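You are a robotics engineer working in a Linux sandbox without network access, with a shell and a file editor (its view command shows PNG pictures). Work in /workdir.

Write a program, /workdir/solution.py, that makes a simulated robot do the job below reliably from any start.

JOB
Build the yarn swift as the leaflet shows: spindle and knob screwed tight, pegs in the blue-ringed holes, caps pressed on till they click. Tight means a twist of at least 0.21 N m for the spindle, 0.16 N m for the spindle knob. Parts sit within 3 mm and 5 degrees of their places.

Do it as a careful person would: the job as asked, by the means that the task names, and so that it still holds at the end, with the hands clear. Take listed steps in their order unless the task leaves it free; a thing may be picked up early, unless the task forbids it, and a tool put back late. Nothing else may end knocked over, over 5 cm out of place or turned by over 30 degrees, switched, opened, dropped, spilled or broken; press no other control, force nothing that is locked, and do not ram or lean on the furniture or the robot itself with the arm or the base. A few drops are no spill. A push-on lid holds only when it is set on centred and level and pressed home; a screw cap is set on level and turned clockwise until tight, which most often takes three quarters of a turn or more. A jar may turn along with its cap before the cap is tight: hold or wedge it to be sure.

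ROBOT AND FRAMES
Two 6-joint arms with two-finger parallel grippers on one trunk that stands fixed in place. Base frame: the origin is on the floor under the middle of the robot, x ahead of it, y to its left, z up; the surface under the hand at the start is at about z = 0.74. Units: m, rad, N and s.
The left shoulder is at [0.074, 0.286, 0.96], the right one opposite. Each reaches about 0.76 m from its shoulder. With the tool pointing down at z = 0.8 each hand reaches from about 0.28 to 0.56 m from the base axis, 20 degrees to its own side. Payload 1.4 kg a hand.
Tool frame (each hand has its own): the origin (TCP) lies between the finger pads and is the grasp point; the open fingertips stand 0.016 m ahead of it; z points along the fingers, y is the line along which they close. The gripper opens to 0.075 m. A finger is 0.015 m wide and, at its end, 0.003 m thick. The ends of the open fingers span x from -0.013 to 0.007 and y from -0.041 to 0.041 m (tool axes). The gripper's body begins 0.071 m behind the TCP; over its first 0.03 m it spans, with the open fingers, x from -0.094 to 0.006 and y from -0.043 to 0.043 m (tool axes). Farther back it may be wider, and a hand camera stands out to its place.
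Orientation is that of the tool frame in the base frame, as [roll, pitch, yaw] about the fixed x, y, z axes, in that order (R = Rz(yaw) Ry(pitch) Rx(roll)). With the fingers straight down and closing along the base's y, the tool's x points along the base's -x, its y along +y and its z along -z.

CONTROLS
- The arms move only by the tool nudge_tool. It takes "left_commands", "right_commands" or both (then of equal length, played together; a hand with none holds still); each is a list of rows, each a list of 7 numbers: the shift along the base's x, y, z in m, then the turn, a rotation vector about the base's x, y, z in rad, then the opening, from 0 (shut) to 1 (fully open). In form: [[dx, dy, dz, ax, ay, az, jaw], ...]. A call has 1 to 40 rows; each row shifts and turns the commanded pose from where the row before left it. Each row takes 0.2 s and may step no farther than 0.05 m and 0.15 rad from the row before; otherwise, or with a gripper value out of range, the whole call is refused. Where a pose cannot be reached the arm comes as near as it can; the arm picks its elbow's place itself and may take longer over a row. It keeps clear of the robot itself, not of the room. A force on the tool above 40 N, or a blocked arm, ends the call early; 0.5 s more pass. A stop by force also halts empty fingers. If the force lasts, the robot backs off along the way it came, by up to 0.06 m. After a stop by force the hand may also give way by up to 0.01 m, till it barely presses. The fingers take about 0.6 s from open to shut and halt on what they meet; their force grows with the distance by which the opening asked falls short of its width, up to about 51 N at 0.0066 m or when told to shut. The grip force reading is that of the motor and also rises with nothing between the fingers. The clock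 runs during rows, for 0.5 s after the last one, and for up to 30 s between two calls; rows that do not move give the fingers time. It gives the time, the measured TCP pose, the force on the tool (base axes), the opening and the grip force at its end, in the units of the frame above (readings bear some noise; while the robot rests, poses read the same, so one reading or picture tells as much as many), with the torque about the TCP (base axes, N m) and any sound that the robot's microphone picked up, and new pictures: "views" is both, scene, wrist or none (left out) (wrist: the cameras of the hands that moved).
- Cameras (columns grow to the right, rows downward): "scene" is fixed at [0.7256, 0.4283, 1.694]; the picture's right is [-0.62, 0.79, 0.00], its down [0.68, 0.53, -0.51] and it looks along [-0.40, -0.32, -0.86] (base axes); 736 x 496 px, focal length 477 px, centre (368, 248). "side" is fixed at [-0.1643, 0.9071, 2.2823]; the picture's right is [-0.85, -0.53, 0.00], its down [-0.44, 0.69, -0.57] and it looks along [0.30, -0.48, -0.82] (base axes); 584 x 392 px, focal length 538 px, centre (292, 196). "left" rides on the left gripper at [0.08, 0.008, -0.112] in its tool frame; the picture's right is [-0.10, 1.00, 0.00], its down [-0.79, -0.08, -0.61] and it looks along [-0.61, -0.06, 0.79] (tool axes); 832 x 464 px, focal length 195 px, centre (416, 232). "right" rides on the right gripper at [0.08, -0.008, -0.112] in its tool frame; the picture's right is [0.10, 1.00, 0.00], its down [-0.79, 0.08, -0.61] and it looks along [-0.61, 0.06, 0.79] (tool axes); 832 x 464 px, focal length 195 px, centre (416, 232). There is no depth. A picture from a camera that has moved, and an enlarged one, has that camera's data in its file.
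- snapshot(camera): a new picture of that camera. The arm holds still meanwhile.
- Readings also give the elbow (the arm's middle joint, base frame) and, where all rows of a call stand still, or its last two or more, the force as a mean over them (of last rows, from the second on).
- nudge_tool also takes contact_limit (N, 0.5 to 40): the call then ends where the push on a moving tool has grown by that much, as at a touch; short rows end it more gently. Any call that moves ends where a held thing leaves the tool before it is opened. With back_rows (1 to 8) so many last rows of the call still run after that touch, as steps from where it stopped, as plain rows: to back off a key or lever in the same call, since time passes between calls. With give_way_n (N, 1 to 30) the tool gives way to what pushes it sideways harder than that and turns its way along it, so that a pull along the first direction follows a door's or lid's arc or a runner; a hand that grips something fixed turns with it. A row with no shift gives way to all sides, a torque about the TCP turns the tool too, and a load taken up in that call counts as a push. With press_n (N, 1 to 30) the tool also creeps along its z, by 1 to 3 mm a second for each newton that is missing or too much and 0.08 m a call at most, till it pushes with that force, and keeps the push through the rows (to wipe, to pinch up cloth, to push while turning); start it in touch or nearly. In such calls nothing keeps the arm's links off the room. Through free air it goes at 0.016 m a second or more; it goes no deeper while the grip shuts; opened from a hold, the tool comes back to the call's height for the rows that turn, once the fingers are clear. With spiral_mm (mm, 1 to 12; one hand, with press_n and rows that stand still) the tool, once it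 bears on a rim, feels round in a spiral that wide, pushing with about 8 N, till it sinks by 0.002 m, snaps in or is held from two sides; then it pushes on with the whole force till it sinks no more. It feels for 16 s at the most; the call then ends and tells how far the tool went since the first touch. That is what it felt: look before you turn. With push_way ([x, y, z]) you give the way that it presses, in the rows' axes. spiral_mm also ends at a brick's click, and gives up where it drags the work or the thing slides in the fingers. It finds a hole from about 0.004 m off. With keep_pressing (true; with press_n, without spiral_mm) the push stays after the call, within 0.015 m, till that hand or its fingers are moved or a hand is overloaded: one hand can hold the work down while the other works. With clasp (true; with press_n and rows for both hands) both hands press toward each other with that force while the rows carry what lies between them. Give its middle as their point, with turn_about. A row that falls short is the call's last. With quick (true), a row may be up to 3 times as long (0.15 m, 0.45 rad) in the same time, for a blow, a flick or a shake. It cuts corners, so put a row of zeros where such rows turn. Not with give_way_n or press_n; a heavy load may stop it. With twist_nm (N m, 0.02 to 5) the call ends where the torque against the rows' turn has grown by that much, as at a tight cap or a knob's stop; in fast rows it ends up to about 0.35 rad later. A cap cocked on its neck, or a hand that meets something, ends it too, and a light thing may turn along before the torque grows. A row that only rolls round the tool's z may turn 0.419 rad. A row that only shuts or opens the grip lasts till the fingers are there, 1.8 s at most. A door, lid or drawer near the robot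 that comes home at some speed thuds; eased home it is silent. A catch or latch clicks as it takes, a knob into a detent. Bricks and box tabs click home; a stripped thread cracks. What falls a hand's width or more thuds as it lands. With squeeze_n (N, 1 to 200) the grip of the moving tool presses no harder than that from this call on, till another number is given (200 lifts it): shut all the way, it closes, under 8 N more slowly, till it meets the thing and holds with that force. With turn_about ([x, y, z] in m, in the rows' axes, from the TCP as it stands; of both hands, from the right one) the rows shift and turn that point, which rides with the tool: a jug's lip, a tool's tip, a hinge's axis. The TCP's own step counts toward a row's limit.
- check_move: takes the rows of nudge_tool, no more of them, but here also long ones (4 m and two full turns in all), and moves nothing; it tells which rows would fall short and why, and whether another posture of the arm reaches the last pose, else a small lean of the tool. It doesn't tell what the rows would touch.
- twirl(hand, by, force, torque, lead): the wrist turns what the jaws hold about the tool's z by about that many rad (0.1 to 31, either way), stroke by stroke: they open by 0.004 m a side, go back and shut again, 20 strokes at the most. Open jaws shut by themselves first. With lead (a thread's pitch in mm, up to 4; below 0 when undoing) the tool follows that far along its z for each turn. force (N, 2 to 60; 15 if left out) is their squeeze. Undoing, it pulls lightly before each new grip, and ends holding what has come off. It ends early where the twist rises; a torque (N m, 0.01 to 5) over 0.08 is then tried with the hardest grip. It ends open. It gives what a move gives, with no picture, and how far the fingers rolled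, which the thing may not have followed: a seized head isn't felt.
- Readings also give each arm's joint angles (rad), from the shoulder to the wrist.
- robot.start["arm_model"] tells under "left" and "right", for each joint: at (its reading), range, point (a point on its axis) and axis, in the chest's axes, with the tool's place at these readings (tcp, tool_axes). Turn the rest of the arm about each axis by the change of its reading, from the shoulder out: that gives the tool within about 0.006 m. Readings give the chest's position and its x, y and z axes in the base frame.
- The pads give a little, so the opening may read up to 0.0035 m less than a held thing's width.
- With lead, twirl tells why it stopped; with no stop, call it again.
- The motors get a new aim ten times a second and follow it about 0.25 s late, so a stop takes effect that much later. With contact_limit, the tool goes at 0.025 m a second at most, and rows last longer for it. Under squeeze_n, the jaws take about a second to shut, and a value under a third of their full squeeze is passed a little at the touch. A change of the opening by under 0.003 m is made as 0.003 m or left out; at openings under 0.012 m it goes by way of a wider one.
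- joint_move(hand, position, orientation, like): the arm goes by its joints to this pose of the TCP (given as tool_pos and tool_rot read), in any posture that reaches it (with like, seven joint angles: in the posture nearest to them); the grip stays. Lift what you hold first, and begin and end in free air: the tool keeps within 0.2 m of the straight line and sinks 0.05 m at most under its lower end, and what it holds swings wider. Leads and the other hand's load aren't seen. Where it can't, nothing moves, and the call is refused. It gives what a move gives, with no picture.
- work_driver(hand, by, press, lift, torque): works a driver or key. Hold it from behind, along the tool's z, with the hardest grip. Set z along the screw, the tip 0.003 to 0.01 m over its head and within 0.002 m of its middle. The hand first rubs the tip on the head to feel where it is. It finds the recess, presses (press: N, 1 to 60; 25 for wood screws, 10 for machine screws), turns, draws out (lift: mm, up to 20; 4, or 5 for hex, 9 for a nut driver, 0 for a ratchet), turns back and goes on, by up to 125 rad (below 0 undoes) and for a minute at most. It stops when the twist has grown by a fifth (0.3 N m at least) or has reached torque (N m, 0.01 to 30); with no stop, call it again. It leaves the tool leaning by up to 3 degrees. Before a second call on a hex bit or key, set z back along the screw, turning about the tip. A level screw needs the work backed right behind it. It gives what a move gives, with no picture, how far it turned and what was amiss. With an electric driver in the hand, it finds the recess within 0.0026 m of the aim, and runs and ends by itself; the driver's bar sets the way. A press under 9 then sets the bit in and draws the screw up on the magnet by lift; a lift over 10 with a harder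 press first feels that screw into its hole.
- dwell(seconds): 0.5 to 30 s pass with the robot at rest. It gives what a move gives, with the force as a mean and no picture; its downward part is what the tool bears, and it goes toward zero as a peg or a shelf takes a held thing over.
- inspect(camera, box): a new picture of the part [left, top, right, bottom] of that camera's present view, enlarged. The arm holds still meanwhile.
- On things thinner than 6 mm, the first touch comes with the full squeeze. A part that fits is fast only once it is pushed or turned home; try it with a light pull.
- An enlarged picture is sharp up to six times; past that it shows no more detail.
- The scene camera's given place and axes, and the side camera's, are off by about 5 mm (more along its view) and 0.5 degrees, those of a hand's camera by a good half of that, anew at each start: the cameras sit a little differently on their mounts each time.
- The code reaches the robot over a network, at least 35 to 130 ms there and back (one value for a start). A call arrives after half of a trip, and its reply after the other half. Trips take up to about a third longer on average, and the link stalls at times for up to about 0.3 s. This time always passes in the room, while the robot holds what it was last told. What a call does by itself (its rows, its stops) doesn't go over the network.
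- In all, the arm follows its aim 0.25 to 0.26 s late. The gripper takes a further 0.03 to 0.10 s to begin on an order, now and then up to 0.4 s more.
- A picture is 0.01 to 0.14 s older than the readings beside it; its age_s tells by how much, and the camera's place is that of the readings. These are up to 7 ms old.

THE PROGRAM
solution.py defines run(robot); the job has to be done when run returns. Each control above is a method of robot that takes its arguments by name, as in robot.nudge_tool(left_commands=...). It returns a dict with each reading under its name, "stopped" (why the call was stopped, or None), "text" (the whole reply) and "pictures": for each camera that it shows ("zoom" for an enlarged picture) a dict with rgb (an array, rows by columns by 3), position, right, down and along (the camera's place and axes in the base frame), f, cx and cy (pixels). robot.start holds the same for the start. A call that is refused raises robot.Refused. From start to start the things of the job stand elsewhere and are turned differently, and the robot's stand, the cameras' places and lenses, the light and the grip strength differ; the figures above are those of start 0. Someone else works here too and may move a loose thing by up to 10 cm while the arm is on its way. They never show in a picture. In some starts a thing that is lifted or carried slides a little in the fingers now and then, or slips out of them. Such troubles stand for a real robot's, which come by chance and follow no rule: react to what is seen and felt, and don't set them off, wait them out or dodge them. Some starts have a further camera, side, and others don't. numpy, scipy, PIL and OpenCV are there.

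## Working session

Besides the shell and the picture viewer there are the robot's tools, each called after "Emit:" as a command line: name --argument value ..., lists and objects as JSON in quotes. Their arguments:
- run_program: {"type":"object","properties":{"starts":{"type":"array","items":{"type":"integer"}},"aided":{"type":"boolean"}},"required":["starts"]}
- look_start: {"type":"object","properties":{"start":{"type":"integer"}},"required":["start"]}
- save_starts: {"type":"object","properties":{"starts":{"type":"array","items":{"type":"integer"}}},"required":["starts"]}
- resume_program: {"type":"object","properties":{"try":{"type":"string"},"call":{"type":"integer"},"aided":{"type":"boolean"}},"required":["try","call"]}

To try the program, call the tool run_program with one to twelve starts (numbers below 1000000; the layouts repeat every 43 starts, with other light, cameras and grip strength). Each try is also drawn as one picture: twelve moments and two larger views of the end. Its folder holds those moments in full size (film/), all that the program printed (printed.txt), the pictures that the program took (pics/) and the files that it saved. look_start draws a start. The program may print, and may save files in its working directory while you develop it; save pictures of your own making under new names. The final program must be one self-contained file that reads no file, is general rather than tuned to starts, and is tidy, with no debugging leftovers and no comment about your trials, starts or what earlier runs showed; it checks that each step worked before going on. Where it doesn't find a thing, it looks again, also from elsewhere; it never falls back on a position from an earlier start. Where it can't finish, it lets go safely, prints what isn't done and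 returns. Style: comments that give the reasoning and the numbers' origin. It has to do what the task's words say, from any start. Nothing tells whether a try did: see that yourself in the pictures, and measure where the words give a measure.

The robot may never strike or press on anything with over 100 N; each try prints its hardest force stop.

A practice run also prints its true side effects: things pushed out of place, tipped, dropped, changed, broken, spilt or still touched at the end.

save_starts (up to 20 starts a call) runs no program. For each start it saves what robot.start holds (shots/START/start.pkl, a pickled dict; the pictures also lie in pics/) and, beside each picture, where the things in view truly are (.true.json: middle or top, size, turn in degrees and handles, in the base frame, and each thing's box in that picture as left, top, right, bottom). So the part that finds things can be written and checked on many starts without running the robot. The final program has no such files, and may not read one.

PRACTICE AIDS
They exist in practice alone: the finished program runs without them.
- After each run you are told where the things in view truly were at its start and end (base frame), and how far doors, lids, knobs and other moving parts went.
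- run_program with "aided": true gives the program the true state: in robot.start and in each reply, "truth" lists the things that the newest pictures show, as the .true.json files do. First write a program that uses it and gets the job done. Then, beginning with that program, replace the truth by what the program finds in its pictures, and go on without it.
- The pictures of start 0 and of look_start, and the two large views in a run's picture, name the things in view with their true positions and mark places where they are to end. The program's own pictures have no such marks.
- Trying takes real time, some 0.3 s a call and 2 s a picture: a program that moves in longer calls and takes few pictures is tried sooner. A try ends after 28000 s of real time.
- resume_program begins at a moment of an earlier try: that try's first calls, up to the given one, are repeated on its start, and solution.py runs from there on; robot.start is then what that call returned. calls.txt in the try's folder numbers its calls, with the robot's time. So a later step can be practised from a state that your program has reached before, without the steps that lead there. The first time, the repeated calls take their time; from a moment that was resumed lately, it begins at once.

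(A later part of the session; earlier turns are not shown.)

```bash
cd /workdir && cp /tmp/main_full.py dev/main.py && wc -l src/* && cat dev/build.sh && cat dev/main.py && cat src/a_geometry.py src/b_shapes.py
```

```text
   102 src/a_geometry.py
   155 src/b_shapes.py
   280 src/c_vision.py
    45 src/d_kinematics.py
   178 src/e_arm.py
   205 src/f_search.py
   156 src/g_bench.py
    99 src/h_survey.py
   254 src/i_plan.py
   166 src/j_hands.py
   297 src/k_fitting.py
   143 src/l_job.py
    12 src/z_run.py
  2092 total
#!/bin/sh
# dev/build.sh [final]: concatenates src into solution.py; the development build keeps the #dbg lines and ends with dev/main.py
cd /workdir
if [ "$1" = final ]; then cat src/[a-z]_*.py | grep -v '#dbg$' > solution.py
else (cat src/[a-y]_*.py; cat dev/dbg.py; cat dev/main.py) > solution.py; fi
RESUME=None
def go(b,k):
    if not b.things: survey(b,k)
    build(b,k,b.steps)
    finish(b,b.steps); print('ALL DONE cross',yaw_of(k.pale_arm.local)/DEG)
def run(robot):
    if RESUME: b=resumed(robot,*RESUME)
    else: b=Bench(Counted(robot)); b.kit=Kit(); b.steps=leaflet(b.kit)
    guarded(b,go)
import collections
import functools
import itertools

import cv2
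import numpy as np
from scipy.spatial import ConvexHull
from scipy.spatial.transform import Rotation

MM = 0.001
DEG = np.pi / 180
X, Y, Z = np.eye(3)


class Trouble(Exception):
    """A step can't be done."""


class Lost(Exception):
    """The body given with it has left the fingers, or is no longer where it was."""


# ---------------------------------------------------------------- poses (4 x 4 matrices)

def rot(vector):
    return cv2.Rodrigues(np.asarray(vector, float))[0]


def rotvec(R):
    return Rotation.from_matrix(R).as_rotvec()


def unit(v):
    return v / (np.linalg.norm(v, axis=-1, keepdims=True) + 1e-12)


def norm(v):
    return float(np.linalg.norm(v))


def angle(a, b):
    return float(np.arccos(np.clip(unit(a) @ unit(b), -1, 1)))


def wrap(a, period=2 * np.pi):
    return (a + period / 2) % period - period / 2


def swing(a, b):
    """The smallest turn that takes direction a to direction b."""
    return rot(unit(np.cross(a, b)) * angle(a, b))


def pose(p=(0, 0, 0), R=np.eye(3)):
    T = np.eye(4)
    T[:3, :3], T[:3, 3] = R, p
    return T


def flat(p, yaw=0.0):
    return pose(p, rot(Z * yaw))


def yaw_of(T):
    return float(np.arctan2(T[1, 0], T[0, 0]))


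def inv(T):
    return pose(-T[:3, :3].T @ T[:3, 3], T[:3, :3].T)


def apply(T, points):
    return np.asarray(points) @ T[:3, :3].T + T[:3, 3]


def shifted(T, shift):
    return pose(T[:3, 3] + shift, T[:3, :3])


def turned(T, R, about):
    return pose(about + R @ (T[:3, 3] - about), R @ T[:3, :3])


def stepped(T, step):
    """T after a step: a shift, then a turn about T's origin, both in the outer frame's axes."""
    return pose(T[:3, 3] + step[:3], rot(step[3:]) @ T[:3, :3])


def step_between(A, B):
    return np.r_[B[:3, 3] - A[:3, 3], rotvec(B[:3, :3] @ A[:3, :3].T)]


def backed_off(hands, distance):
    """The hands' poses so far back along the most upward way on which their fingers pass what is between them."""
    across, hands = hands[..., :3, 1], hands.copy()
    hands[..., :3, 3] += distance * unit(Z - across * across[..., 2:])
    return hands


def spread(xy, z, tilt, yaw):
    """A pose's covariance from its standard deviations in mm and degrees."""
    return np.diag(np.array([xy * MM, xy * MM, z * MM, tilt * DEG, tilt * DEG, yaw * DEG]) ** 2)


# ---------------------------------------------------------------- shapes
# All sizes are in mm and were measured in enlarged pictures of the parts.

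# Each colour as log brightness against the table's mat, log(red / green) and log(green / blue).
COLOURS = {
    "mat": (0.0, -0.09, 0.2), "pale": (0.05, 0.16, 0.34), "dark": (-0.45, 0.22, 0.21),
    "grey": (0.05, -0.02, 0.02), "black": (-0.8, 0.01, 0.03), "steel": (0.1, 0.01, 0.03),
    "white": (0.33, 0.01, 0.03), "teal": (-0.1, -0.62, 0.01), "hole": (-1.3, 0.2, 0.2),
    "red": (-0.2, 0.53, 0.12), "blue": (-0.04, -0.15, -0.23), "yellow": (0.13, 0.03, 0.44),
    "paper": (0.25, 0.04, 0.09),
}
COLOUR = {name: i for i, name in enumerate(COLOURS)}
PALETTE = np.array(list(COLOURS.values()))


class Solid:
    """A convex piece of one colour: its faces as planes, its edges with the faces that meet there."""

    def __init__(self, corners, colour):
        self.corners = np.asarray(corners, float) * MM
        self.colour = COLOUR.get(colour, -1)
        hull = ConvexHull(self.corners)
        _, first, face = np.unique(hull.equations.round(6) + 0.0, axis=0, return_index=True, return_inverse=True)
        self.planes = hull.equations[first]
        edges = [(*np.delete(triangle, k), face[i], face[j])
                 for i, triangle in enumerate(hull.simplices)
                 for k, j in enumerate(hull.neighbors[i]) if i < j and face[i] != face[j]]
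        a, b, self.face_a, self.face_b = np.array(edges).T
        self.starts, self.ends = self.corners[a], self.corners[b]
        self.sharp = np.sum(self.planes[self.face_a, :3] * self.planes[self.face_b, :3], 1) < np.cos(50 * DEG)
        self.middle = (self.corners.min(0) + self.corners.max(0)) / 2
        self.radius = np.linalg.norm(self.corners - self.middle, axis=1).max()

    def height(self, points):
        """How far the points lie outside each face's plane."""
        return points @ self.planes[:, :3].T + self.planes[:, 3]

    def hit(self, eye, rays):
        """How far along each unit ray the solid begins (inf for a miss), and on which face."""
        rate = rays @ self.planes[:, :3].T
        t = -self.height(eye) / np.where(np.abs(rate) < 1e-9, 1e-9, rate)
        entry = np.where(rate < 0, t, -np.inf)
        near = entry.max(1)
        met = (near > 0) & (near < np.where(rate >= 0, t, np.inf).min(1))
        return np.where(met, near, np.inf), entry.argmax(1)


def box(xs, ys, zs, colour):
    return Solid(list(itertools.product(xs, ys, zs)), colour)


def lathe(profile, colour, sides=32):
    """A turned piece about z from its (radius, height) profile."""
    turn = np.arange(sides) * 2 * np.pi / sides
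    return Solid([(r * np.cos(a), r * np.sin(a), z) for r, z in profile for a in turn], colour)


def rod(radius, z0, z1, colour, sides=32):
    return lathe([(radius, z0), (radius, z1)], colour, sides)


class Shape:
    """Solids, and circles on them: (x, z, radius, +1 if seen from above else -1, inner, outer colour)."""

    def __init__(self, solids, circles=(), is_round=False, weight=0.0):
        self.solids, self.circles, self.is_round, self.weight = solids, circles, is_round, weight
        self.corners = np.vstack([solid.corners for solid in solids])
        self.low, self.high = self.corners.min(0), self.corners.max(0)
        self.middle = (self.low + self.high) / 2
        self.radius = np.linalg.norm(self.corners - self.middle, axis=1).max()

    def points(self):
        """Points on the edges, some 6 mm apart, to test for contact with."""
        points = np.vstack([np.linspace(a, b, int(norm(b - a) / 0.006) + 2)
                            for solid in self.solids for a, b in zip(solid.starts, solid.ends)])
        points = np.vstack([self.corners, points])
        return points[np.unique(np.round(points / 0.004), axis=0, return_index=True)[1]]

    def filling(self):
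        """Points spread evenly through the shape, and their colours."""
        points = np.random.default_rng(0).uniform(self.low, self.high, (20000, 3))
        inside = np.array([(solid.height(points).max(1) < 0) & (solid.colour >= 0) for solid in self.solids])
        chosen = np.flatnonzero(inside.any(0))[:int(np.clip(self.radius / MM * 1.5, 80, 1000))]
        return points[chosen], np.array([solid.colour for solid in self.solids])[inside.argmax(0)[chosen]]

    def bulk(self):
        """The middle of what has the main colour."""
        points, colours = self.filling
        return points[colours == np.bincount(colours).argmax()].mean(0)

    def gap(self, points, enough):
        """The least distance of the points from the shape, up to enough; a little short beside its edges."""
        points = points[np.all((points > self.low - enough) & (points < self.high + enough), 1)]
        return min([enough] + [solid.height(points).max(1).min() for solid in self.solids if len(points)])


def lapped_bar(length, width, height, colour, notch_up, hole=0.0, rings=False, extra=()):
    """A bar along x, its origin under its middle. The half-lap notch has 0.4 mm of play a side."""
    ys, notch = (-width / 2, width / 2), width / 2 + 0.4
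    web = (0, height / 2) if notch_up else (height / 2, height)
    solids = [box((-length / 2, -notch), ys, (0, height), colour), box((notch, length / 2), ys, (0, height), colour),
              box((-notch, notch), ys, web, colour), *extra]
    circles = [(0, web[1], hole, 1, "hole", colour)] if hole else []
    if rings:
        for side, (x, ring) in itertools.product((-1, 1), ((90, "white"), (120, "yellow"), (150, "blue"), (180, "red"))):
            circles += [(side * x, height, 9.6, 1, ring, colour), (side * x, height, 4.4, 1, "hole", ring)]
    return Shape(solids, circles, weight=1.5)


PALE_FOOT = lapped_bar(280, 40, 24, "pale", True, extra=[rod(3.8, 12, 38, "steel", 16)])
DARK_FOOT = lapped_bar(280, 40, 24, "dark", False, hole=4.6)
PALE_ARM = lapped_bar(400, 36, 20, "pale", True, hole=6.6, rings=True)
DARK_ARM = lapped_bar(400, 36, 20, "dark", False, hole=6.6, rings=True)
SPINDLE = Shape([rod(15.7, 0, 18, "black"), lathe([(6, 18), (6, 49.8), (4.8, 51)], "steel", 24),
                 lathe([(3.9, 51), (3.9, 61.8), (2.7, 63)], "steel", 16)], is_round=True)
BUSH = Shape([rod(22, 0, 12, "white", 48)], [(0, 12, 6.4, 1, "grey", "white")], is_round=True)
KNOB = Shape([rod(11, 0, 8, "black"), lathe([(17.9, 8), (17.9, 21.2), (16.7, 22)], "black", 10)], is_round=True)
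PEG = Shape([rod(4, 0, 14, "pale", 16), rod(8, 14, 109, "pale", 24), rod(4, 109, 117, "pale", 16)], is_round=True)
CAP = Shape([lathe([(15, 0), (15, 14), (11, 17.5), (5, 19.6)], "teal")], is_round=True)
RACK = Shape([box((-140, 140), (-100, 100), (0, 8), "grey"), box((90, 130), (-100, 100), (8, 24), "grey")])
RACK_PLATE = 8 * MM
RACK_HOLES = np.array([(110, y, 10) for y in (-75, -25, 25, 75)]) * MM
FULL_RACK = Shape(RACK.solids + [Solid((solid.corners + hole) / MM, "pale") for hole in RACK_HOLES for solid in PEG.solids[1:2]])
REST = Shape([box((-110, 110), (-100, 100), (0, 6), "grey"), box((-98, -82), (-100, 100), (6, 16), "grey"),
              box((82, 98), (-100, 100), (6, 16), "grey")])
TABLE = Shape([box((-386, 386), (-626, 626), (-20, 0), "mat"), box((-398, 398), (-638, 638), (-20, -0.3), "pale")])
LEAFLET = Shape([Solid([(x + back, y, z) for x, z in ((0, 0), (150, 262)) for back in (0, 5) for y in (-210, 210)], "paper"),
                 Solid([(x, y, z) for x, z in ((10, 0), (195, 0), (130, 210)) for y in (-205, 205)], None)])


# The point between the pads, 7.5 mm short of the fingertips, that is brought onto a part's axis.
PAD = np.array([-1, 0, 7]) * MM


@functools.cache
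def hand_shape(opening_mm):
    """Fingers, body and camera in the tool frame. A finger is a wedge: (z, back x, front x, thickness)."""
    cuts = ((14.5, -6, 5, 3), (-13, -26, 6, 7.5), (-45, -46, 7, 23), (-72, -90, 8, 24))
    solids = [Solid([(x, side * (opening_mm / 2 + y), z) for z, back, front, thick in pair
                     for x in (back, front) for y in (0, thick)], "black")
              for side in (-1, 1) for pair in zip(cuts, cuts[1:])]
    return Shape(solids + [box((-94, 7), (-46, 46), (-90, -66), "black"), box((-77, -11), (-33, 33), (-200, -90), None),
                           box((66, 94), (-21, 21), (-128, -100), None), box((-11, 80), (-15, 15), (-160, -115), None)])


# The arm's links and the robot's stand, a little larger than they look; check_move gave the stand's extent.
LINK_SHAPES = [Shape([rod(45, -30, 294, None, 8)]), Shape([rod(52, -30, 282, None, 8)]),
               Shape([box((-38, 38), (-45, 45), (-35, 107), None), box((-100, -38), (-36, 36), (35, 108), None)])]
STAND = Shape([box((-150, 168), (-460, 460), (-190, -103), None), box((-60, 50), (-60, 60), (-103, 500), None),
               *(box((10, 110), (y - 50, y + 50), (-103, 40), None) for y in (-300, 300))])
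```

```bash
cd /workdir && cat src/c_vision.py src/d_kinematics.py
```

```text
# ---------------------------------------------------------------- pictures and model fitting

class Body:
    """A rigid thing and its pose in its parent's frame (the base frame if there is none).

    cov tells how sure that pose is, and play how far it may have changed by the next look.
    A part that is built in has the goal that it fills.
    """

    def __init__(self, name, shape=None, T=None, parent=None, cov=None):
        self.name, self.shape, self.parent = name, shape, parent
        self.local = np.eye(4) if T is None else T
        self.cov = self.play = cov
        self.goal = None

    @property
    def T(self):
        return self.local if self.parent is None else self.parent.T @ self.local

    @property
    def p(self):
        return self.T[:3, 3]

    @property
    def axis(self):
        return self.T[:3, 2]

    @property
    def middle(self):
        return apply(self.T, self.shape.middle)

    def put(self, T, cov=None):
        self.local = T if self.parent is None else inv(self.parent.T) @ T
        self.cov = self.cov if cov is None else cov

    def attach(self, parent):
        T, self.parent = self.T, parent
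        self.put(T)

    def rides_on(self, other):
        return self is other or (self.parent is not None and self.parent.rides_on(other))


class Picture:
    """A picture, the body of its camera (x right, y down, z along the view) and the robot's bodies in its way."""

    def __init__(self, data, camera, robot):
        self.rgb = np.array(data["rgb"], np.float32)
        # In bright light pale wood's red is cut off at 255; it is put back as 1.17 times its green.
        red, green, blue = np.moveaxis(self.rgb, -1, 0)
        np.maximum(red, 1.17 * green, out=red, where=(red > 248) & (blue < 0.83 * green))
        self.camera, self.robot = camera, robot
        self.f, self.centre = data["f"], np.array([data["cx"], data["cy"]])
        self.size = np.array(self.rgb.shape[1::-1])

    def keep(self):
        """Part the picture from its camera, so that it stays good when the hand moves on."""
        old = self.camera
        self.camera = Body("still", T=old.T, cov=old.cov)
        self.robot = [Body(body.name, body.shape, body.local, body.parent and self.camera) for body in self.robot]
        return self

    def project(self, points):
        seen = apply(inv(self.camera.T), points)
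        return self.centre + self.f * seen[..., :2] / np.maximum(seen[..., 2:], 1e-4)

    def rays(self, pixels):
        ahead = (np.asarray(pixels, float) - self.centre) / self.f
        return unit(np.concatenate([ahead, np.ones_like(ahead[..., :1])], -1)) @ self.camera.T[:3, :3].T

    def on_plane(self, pixels, z):
        rays, eye = self.rays(pixels), self.camera.p
        return eye + rays * (z - eye[2]) / np.minimum(rays[..., 2:], -1e-3)

    def holds(self, pixels, margin=2):
        return np.all((pixels > margin) & (pixels < self.size - margin), -1)

    def sample(self, pixels):
        grid = (pixels - 0.5).astype(np.float32)
        return cv2.remap(self.rgb, grid[..., 0], grid[..., 1], cv2.INTER_LINEAR, borderMode=cv2.BORDER_REPLICATE)


def tones_of(rgb):
    """Colours as in COLOURS. The 10 added levels keep dark grain from counting."""
    r, g, b = np.moveaxis(np.log(rgb + 10), -1, 0)
    return np.stack([(r + g + b) / 3, r - g, g - b], -1)


def camera_pose(data):
    axes = np.array([data["right"], data["down"], data["along"]]).T
    return pose(data["position"], Rotation.from_matrix(axes).as_matrix())


def trace(bodies, eye, rays):
    """What each ray meets first: distance, body and solid (by index), colour (each -1 for none), face normal."""
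    distance, normal = np.full(len(rays), np.inf), np.zeros((len(rays), 3))
    owner, piece, colour = np.full((3, len(rays)), -1)
    for index, body in enumerate(bodies):
        T = body.T
        start, ways = apply(inv(T), eye), rays @ T[:3, :3]
        for number, solid in enumerate(body.shape.solids):
            to = solid.middle - start
            near = np.flatnonzero((to @ to - np.maximum(ways @ to, 0) ** 2 < solid.radius ** 2)
                                  | (to @ to < solid.radius ** 2))
            if len(near):
                t, face = solid.hit(start, ways[near])
                first = t < distance[near]
                near = near[first]
                distance[near], owner[near], piece[near], colour[near] = t[first], index, number, solid.colour
                normal[near] = solid.planes[face[first], :3] @ T[:3, :3].T
    return distance, owner, piece, colour, normal


def edge_points(shape, eye, spacing):
    """Points along the edges that face an eye: place, direction, and (solid, -1, -1) or a circle's (-1, colours)."""
    points, ways, kinds = [], [], []
    for number, solid in enumerate(shape.solids):
        facing = solid.height(eye) > 0
        a, b = facing[solid.face_a], facing[solid.face_b]
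        shown = np.flatnonzero((a != b) | (a & solid.sharp))
        if not len(shown):
            continue
        spans = solid.ends[shown] - solid.starts[shown]
        lengths = np.linalg.norm(spans, axis=1)
        ends = np.cumsum(lengths)
        at = np.arange(spacing / 2, ends[-1], spacing)
        edge = np.searchsorted(ends, at)
        points.append(solid.ends[shown][edge] - spans[edge] * ((ends[edge] - at) / lengths[edge])[:, None])
        ways.append(unit(spans[edge]))
        kinds.append(np.tile([number, -1, -1], (len(at), 1)))
    for x, z, radius, side, inner, outer in shape.circles:
        if (eye[2] - z * MM) * side > 0:
            turn = np.linspace(0, 2 * np.pi, max(8, int(2 * np.pi * radius * MM / spacing)), endpoint=False)
            out = np.c_[np.cos(turn), np.sin(turn), 0 * turn]
            points.append((np.array([x, 0, z]) + radius * out) * MM)
            ways.append(np.cross(Z * side, out))
            kinds.append(np.tile([-1, COLOUR[inner], COLOUR[outer]], (len(turn), 1)))
    return np.vstack(points), np.vstack(ways), np.vstack(kinds)


class Edges:
    """The edges of one body that a picture should show, and where along their normals they are found."""

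    def __init__(self, picture, body, bodies):
        self.picture, self.body = picture, body
        T, eye = body.T, picture.camera.p
        size = body.shape.radius
        spacing = max(3 * norm(body.middle - eye) / picture.f, size / 25 if size < 0.1 else size / 50)
        local, ways, kinds = edge_points(body.shape, apply(inv(T), eye), spacing)
        points = apply(T, local)
        pixels = picture.project(points)
        along = picture.project(points + 0.1 * MM * ways @ T[:3, :3].T) - pixels
        keep = picture.holds(pixels, 5) & ((points - eye) @ picture.camera.axis > 0.02)
        local, points, pixels, kinds = local[keep], points[keep], pixels[keep], kinds[keep]
        normals = unit(along[keep])[:, ::-1] * [-1, 1]
        distance = np.linalg.norm(points - eye, axis=1)
        scale = picture.f / ((points - eye) @ picture.camera.axis)

        # A ray on either side of an edge tells what lies there, and whether something hides the edge.
        aside = normals * np.maximum(1.0, 0.5 * MM * scale)[:, None]
        both = trace(bodies + picture.robot, eye, picture.rays(np.vstack([pixels - aside, pixels + aside])))
        depth, owner, piece, colour, face = (np.stack(np.split(value, 2), 1) for value in both)
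        own, circle = owner == bodies.index(body), kinds[:, 0] < 0
        itself = own & ((piece == kinds[:, :1]) | circle[:, None])
        beyond = depth - distance[:, None]
        hidden = (~itself & (beyond < -2 * MM)).any(1) | (circle & (beyond < -5 * MM).any(1))
        seamless = ((colour[:, 0] == colour[:, 1]) & (np.abs(beyond) < 5 * MM).all(1)
                    & (np.sum(face[:, 0] * face[:, 1], 1) > 0.8))
        keep = ~hidden & np.where(circle, own.all(1), itself.any(1) & ~seamless)
        colour = np.where(circle[:, None], kinds[:, 1:], colour)
        keep &= (colour >= 0).all(1)
        self.local, self.normals, self.colours, self.scale = local[keep], normals[keep], colour[keep], scale[keep]
        self.crease = self.colours[:, 0] == self.colours[:, 1]
        self.found, self.weight = pixels[keep], np.zeros(keep.sum())

    def search(self, reach):
        """Take the best step between the two expected colours within reach (m) of each edge point."""
        if not len(self.local):
            return
        picture = self.picture
        pixels = picture.project(apply(self.body.T, self.local))
        limit = np.clip(reach * self.scale, 2.5, 60)
        stride = np.maximum(0.7, limit / 16)[:, None]
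        offsets = np.arange(-22, 23) * stride
        line = pixels[:, None] + offsets[..., None] * self.normals[:, None]
        beside = self.normals[:, None, ::-1] * [-1, 1] * np.maximum(1.0, 0.3 * MM * self.scale)[:, None, None]
        tones = tones_of(np.mean([picture.sample(line + k * beside) for k in (-1, 0, 1)], 0))
        before = (tones[:, 1:-7] + tones[:, 2:-6]) / 2
        after = (tones[:, 6:-2] + tones[:, 7:-1]) / 2
        offsets = offsets[:, 4:-4]

        # Shade changes brightness much and hue little, so hue counts threefold.
        weights = np.array([1, 3, 3])
        step = (after - before) * weights
        slope = np.sum((tones[:, 5:-3] - tones[:, 3:-5]) * weights * unit(step), -1)
        expected = PALETTE[self.colours][:, None]
        leeway = 0.06 + 0.3 * np.abs(expected[..., 1:])
        misfit = np.sum(((np.stack([before, after], 2)[..., 1:] - expected[..., 1:]) / leeway) ** 2, (2, 3))
        misfit += ((step[..., 0] - expected[..., 1, 0] + expected[..., 0, 0]) / 0.5) ** 2
        strength = np.linalg.norm(step, axis=-1)
        score = strength ** 2 / (strength ** 2 + 0.15 ** 2) / (1 + misfit / 6) ** 2
        peak = (slope >= np.roll(slope, 1, 1)) & (slope >= np.roll(slope, -1, 1)) & (slope > 0.04)
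        score *= peak & (np.abs(offsets) <= limit[:, None]) & picture.holds(line[:, 4:-4], 3)
        best = np.argmax(score * np.sqrt(np.minimum(slope, 0.6).clip(0)) * np.exp(-0.7 * (offsets / limit[:, None]) ** 2), 1)
        best = best.clip(1, offsets.shape[1] - 2)
        rows = np.arange(len(best))
        low, top, high = (slope[rows, best + k] for k in (-1, 0, 1))
        between = np.clip(0.5 * (low - high) / np.minimum(low - 2 * top + high, -1e-6), -0.5, 0.5)
        self.found = pixels + self.normals * (offsets[rows, best] + between * stride[:, 0])[:, None]
        self.weight = score[rows, best] * np.where(self.crease, 0.5, 1.0)

    def misses(self):
        """How far each edge lies from where it was found (m, across the view), and how that grows as it moves."""
        picture = self.picture
        points = apply(self.body.T, self.local)
        camera = picture.camera.T
        seen = apply(inv(camera), points)
        pixels = picture.centre + picture.f * seen[:, :2] / seen[:, 2:]
        slant = -np.sum(self.normals * seen[:, :2], 1) / seen[:, 2]
        rate = np.c_[self.normals, slant] @ camera[:3, :3].T
        return points, np.sum((pixels - self.found) * self.normals, 1) / self.scale, rate

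    def matched(self):
        """For each edge between two colours, whether it was found where the model has it."""
        tolerance = 0.5 * MM + 0.8 / self.scale
        return ((np.abs(self.misses()[1]) < tolerance) & (self.weight > 0.1))[~self.crease]


def spin_of(body):
    """The part of a step that turns a body about its own axis, as a matrix."""
    way = np.r_[0, 0, 0, body.local[:3, 2]]
    return np.outer(way, way)


def fit(pictures, fitted, free, bodies, reaches):
    """Move the free bodies (parts, hands, cameras) till the fitted ones' edges lie on the pictures' edges.

    Each free body is held to its former pose by its covariance, which is then replaced by the new one.
    The search narrows through the given reaches (mm). Returns each fitted body's matched share and count.
    """
    former = [body.T if body.parent is None else body.local for body in free]
    # The knob's ten corners show its spin, which may be any; other round parts show none, so theirs is held fast.
    priors = [np.linalg.inv(body.cov + 0.1 * spin_of(body) * (body.shape is KNOB)) for body in free]
    for reach in reaches:
        seen = [Edges(picture, body, bodies) for picture in pictures for body in fitted]
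        seen = [edges for edges in seen if len(edges.local)]
        for edges in seen:
            edges.search(reach * MM)
        for width in (0.6, 0.35, 0.25):
            H, g = np.zeros((6 * len(free),) * 2), np.zeros(6 * len(free))
            for edges in seen:
                points, miss, rate = edges.misses()
                # An edge is good to 0.3 px and 0.15 mm; beyond some 30 points of a body, errors are shared.
                noise = np.hypot(0.3 / edges.scale, 0.15 * MM)
                scatter = np.maximum(noise, 0.25 * reach * MM)
                weight = edges.weight / (1 + (miss / np.maximum(2 * noise, width * reach * MM)) ** 2) ** 2
                weight /= scatter ** 2 * max(1, len(miss) / 30)
                J = np.zeros((len(miss), 6 * len(free)))
                for i, body in enumerate(free):
                    sign = int(edges.body.rides_on(body)) - int(edges.picture.camera.rides_on(body))
                    if sign:
                        axes = np.eye(3) if body.parent is None else body.parent.T[:3, :3]
                        J[:, 6 * i:6 * i + 6] = sign * np.c_[rate @ axes, np.cross(points - body.p, rate) @ axes]
                H += J.T @ (J * weight[:, None])
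                g += J.T @ (weight * miss)
            for i, body in enumerate(free):
                block = slice(6 * i, 6 * i + 6)
                H[block, block] += priors[i]
                g[block] += priors[i] @ step_between(former[i], body.local)
                if body.shape is not None and body.shape.is_round and body.shape is not KNOB:
                    H[block, block] += 1e4 * spin_of(body)
            cov = np.linalg.inv(H)
            for body, step in zip(free, (-cov @ g).reshape(-1, 6)):
                body.local = stepped(body.local, step)
    for i, body in enumerate(free):
        body.cov = cov[6 * i:6 * i + 6, 6 * i:6 * i + 6]
    matches = {body: np.concatenate([edges.matched() for edges in seen if edges.body is body] + [[]]) for body in fitted}
    return {body: (match.mean() if len(match) else 0.0, len(match)) for body, match in matches.items()}


# ---------------------------------------------------------------- kinematics
# Lengths (m) and ranges are those of robot.start["arm_model"]. The joints, from the shoulder out:
# swing about z, three bends in the arm's plane, a sideways tilt, and the roll.

SHOULDER = np.array([0.02, 0, 0])
LINKS = np.array([0.264, 0.2523, 0.074])
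ELBOW_KINK = 0.2403
WRIST_TO_TCP = np.array([0.0443, 0, 0.1667])
LOWEST = np.array([-2.58, -1.535, 0.035, -1.535, -1.535, -2.059])
HIGHEST = np.array([2.58, 2.059, 3.054, 1.535, 1.535, 2.059])
DOWN = np.diag([-1.0, 1.0, -1.0])


def skeleton(q):
    """Shoulder, elbow, wrist bend and wrist, in the frame of the arm's foot."""
    leans = np.array([q[1], q[1] + q[2] - ELBOW_KINK, q[1] + q[2] + q[3]])
    links = LINKS[:, None] * np.c_[np.sin(leans), np.zeros(3), np.cos(leans)]
    return np.cumsum(np.vstack([SHOULDER, links]), 0) @ rot(Z * q[0]).T


def forward(q):
    R = rot(Z * q[0]) @ rot(Y * (q[1] + q[2] + q[3])) @ rot(X * q[4]) @ rot(Z * q[5])
    return pose(skeleton(q)[-1] + R @ WRIST_TO_TCP, R)


def inverse(T):
    """The elbow-up joint angles for a TCP pose, or for an array of poses; one too far away gives a straight arm."""
    x, y, z = np.moveaxis(T[..., :3, 3] - T[..., :3, :3] @ WRIST_TO_TCP, -1, 0)
    heading = np.arctan2(y, x)
    cos, sin = np.cos(heading)[..., None], np.sin(heading)[..., None]
    ahead, aside = cos * T[..., 0, :3] + sin * T[..., 1, :3], cos * T[..., 1, :3] - sin * T[..., 0, :3]
    pitch = np.arctan2(ahead[..., 2], T[..., 2, 2]) % (2 * np.pi)
    out, up = np.hypot(x, y) - SHOULDER[0] - LINKS[2] * np.sin(pitch), z - LINKS[2] * np.cos(pitch)
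    bend = np.arccos(np.clip((out ** 2 + up ** 2 - LINKS[0] ** 2 - LINKS[1] ** 2) / (2 * LINKS[0] * LINKS[1]), -1, 1))
    lean = np.arctan2(out, up) - np.arctan2(LINKS[1] * np.sin(bend), LINKS[0] + LINKS[1] * np.cos(bend))
    elbow = bend + ELBOW_KINK
    return np.stack([heading, lean, elbow, pitch - lean - elbow, -np.arcsin(np.clip(aside[..., 2], -1, 1)),
                     np.arctan2(aside[..., 0], aside[..., 1])], -1)


def slack(q):
    """How far (rad) the joints are from their limits and the elbow from straight, where it lifts badly."""
    return np.minimum(np.minimum(q - LOWEST, HIGHEST - q).min(-1), q[..., 2] - ELBOW_KINK - 0.35)
```

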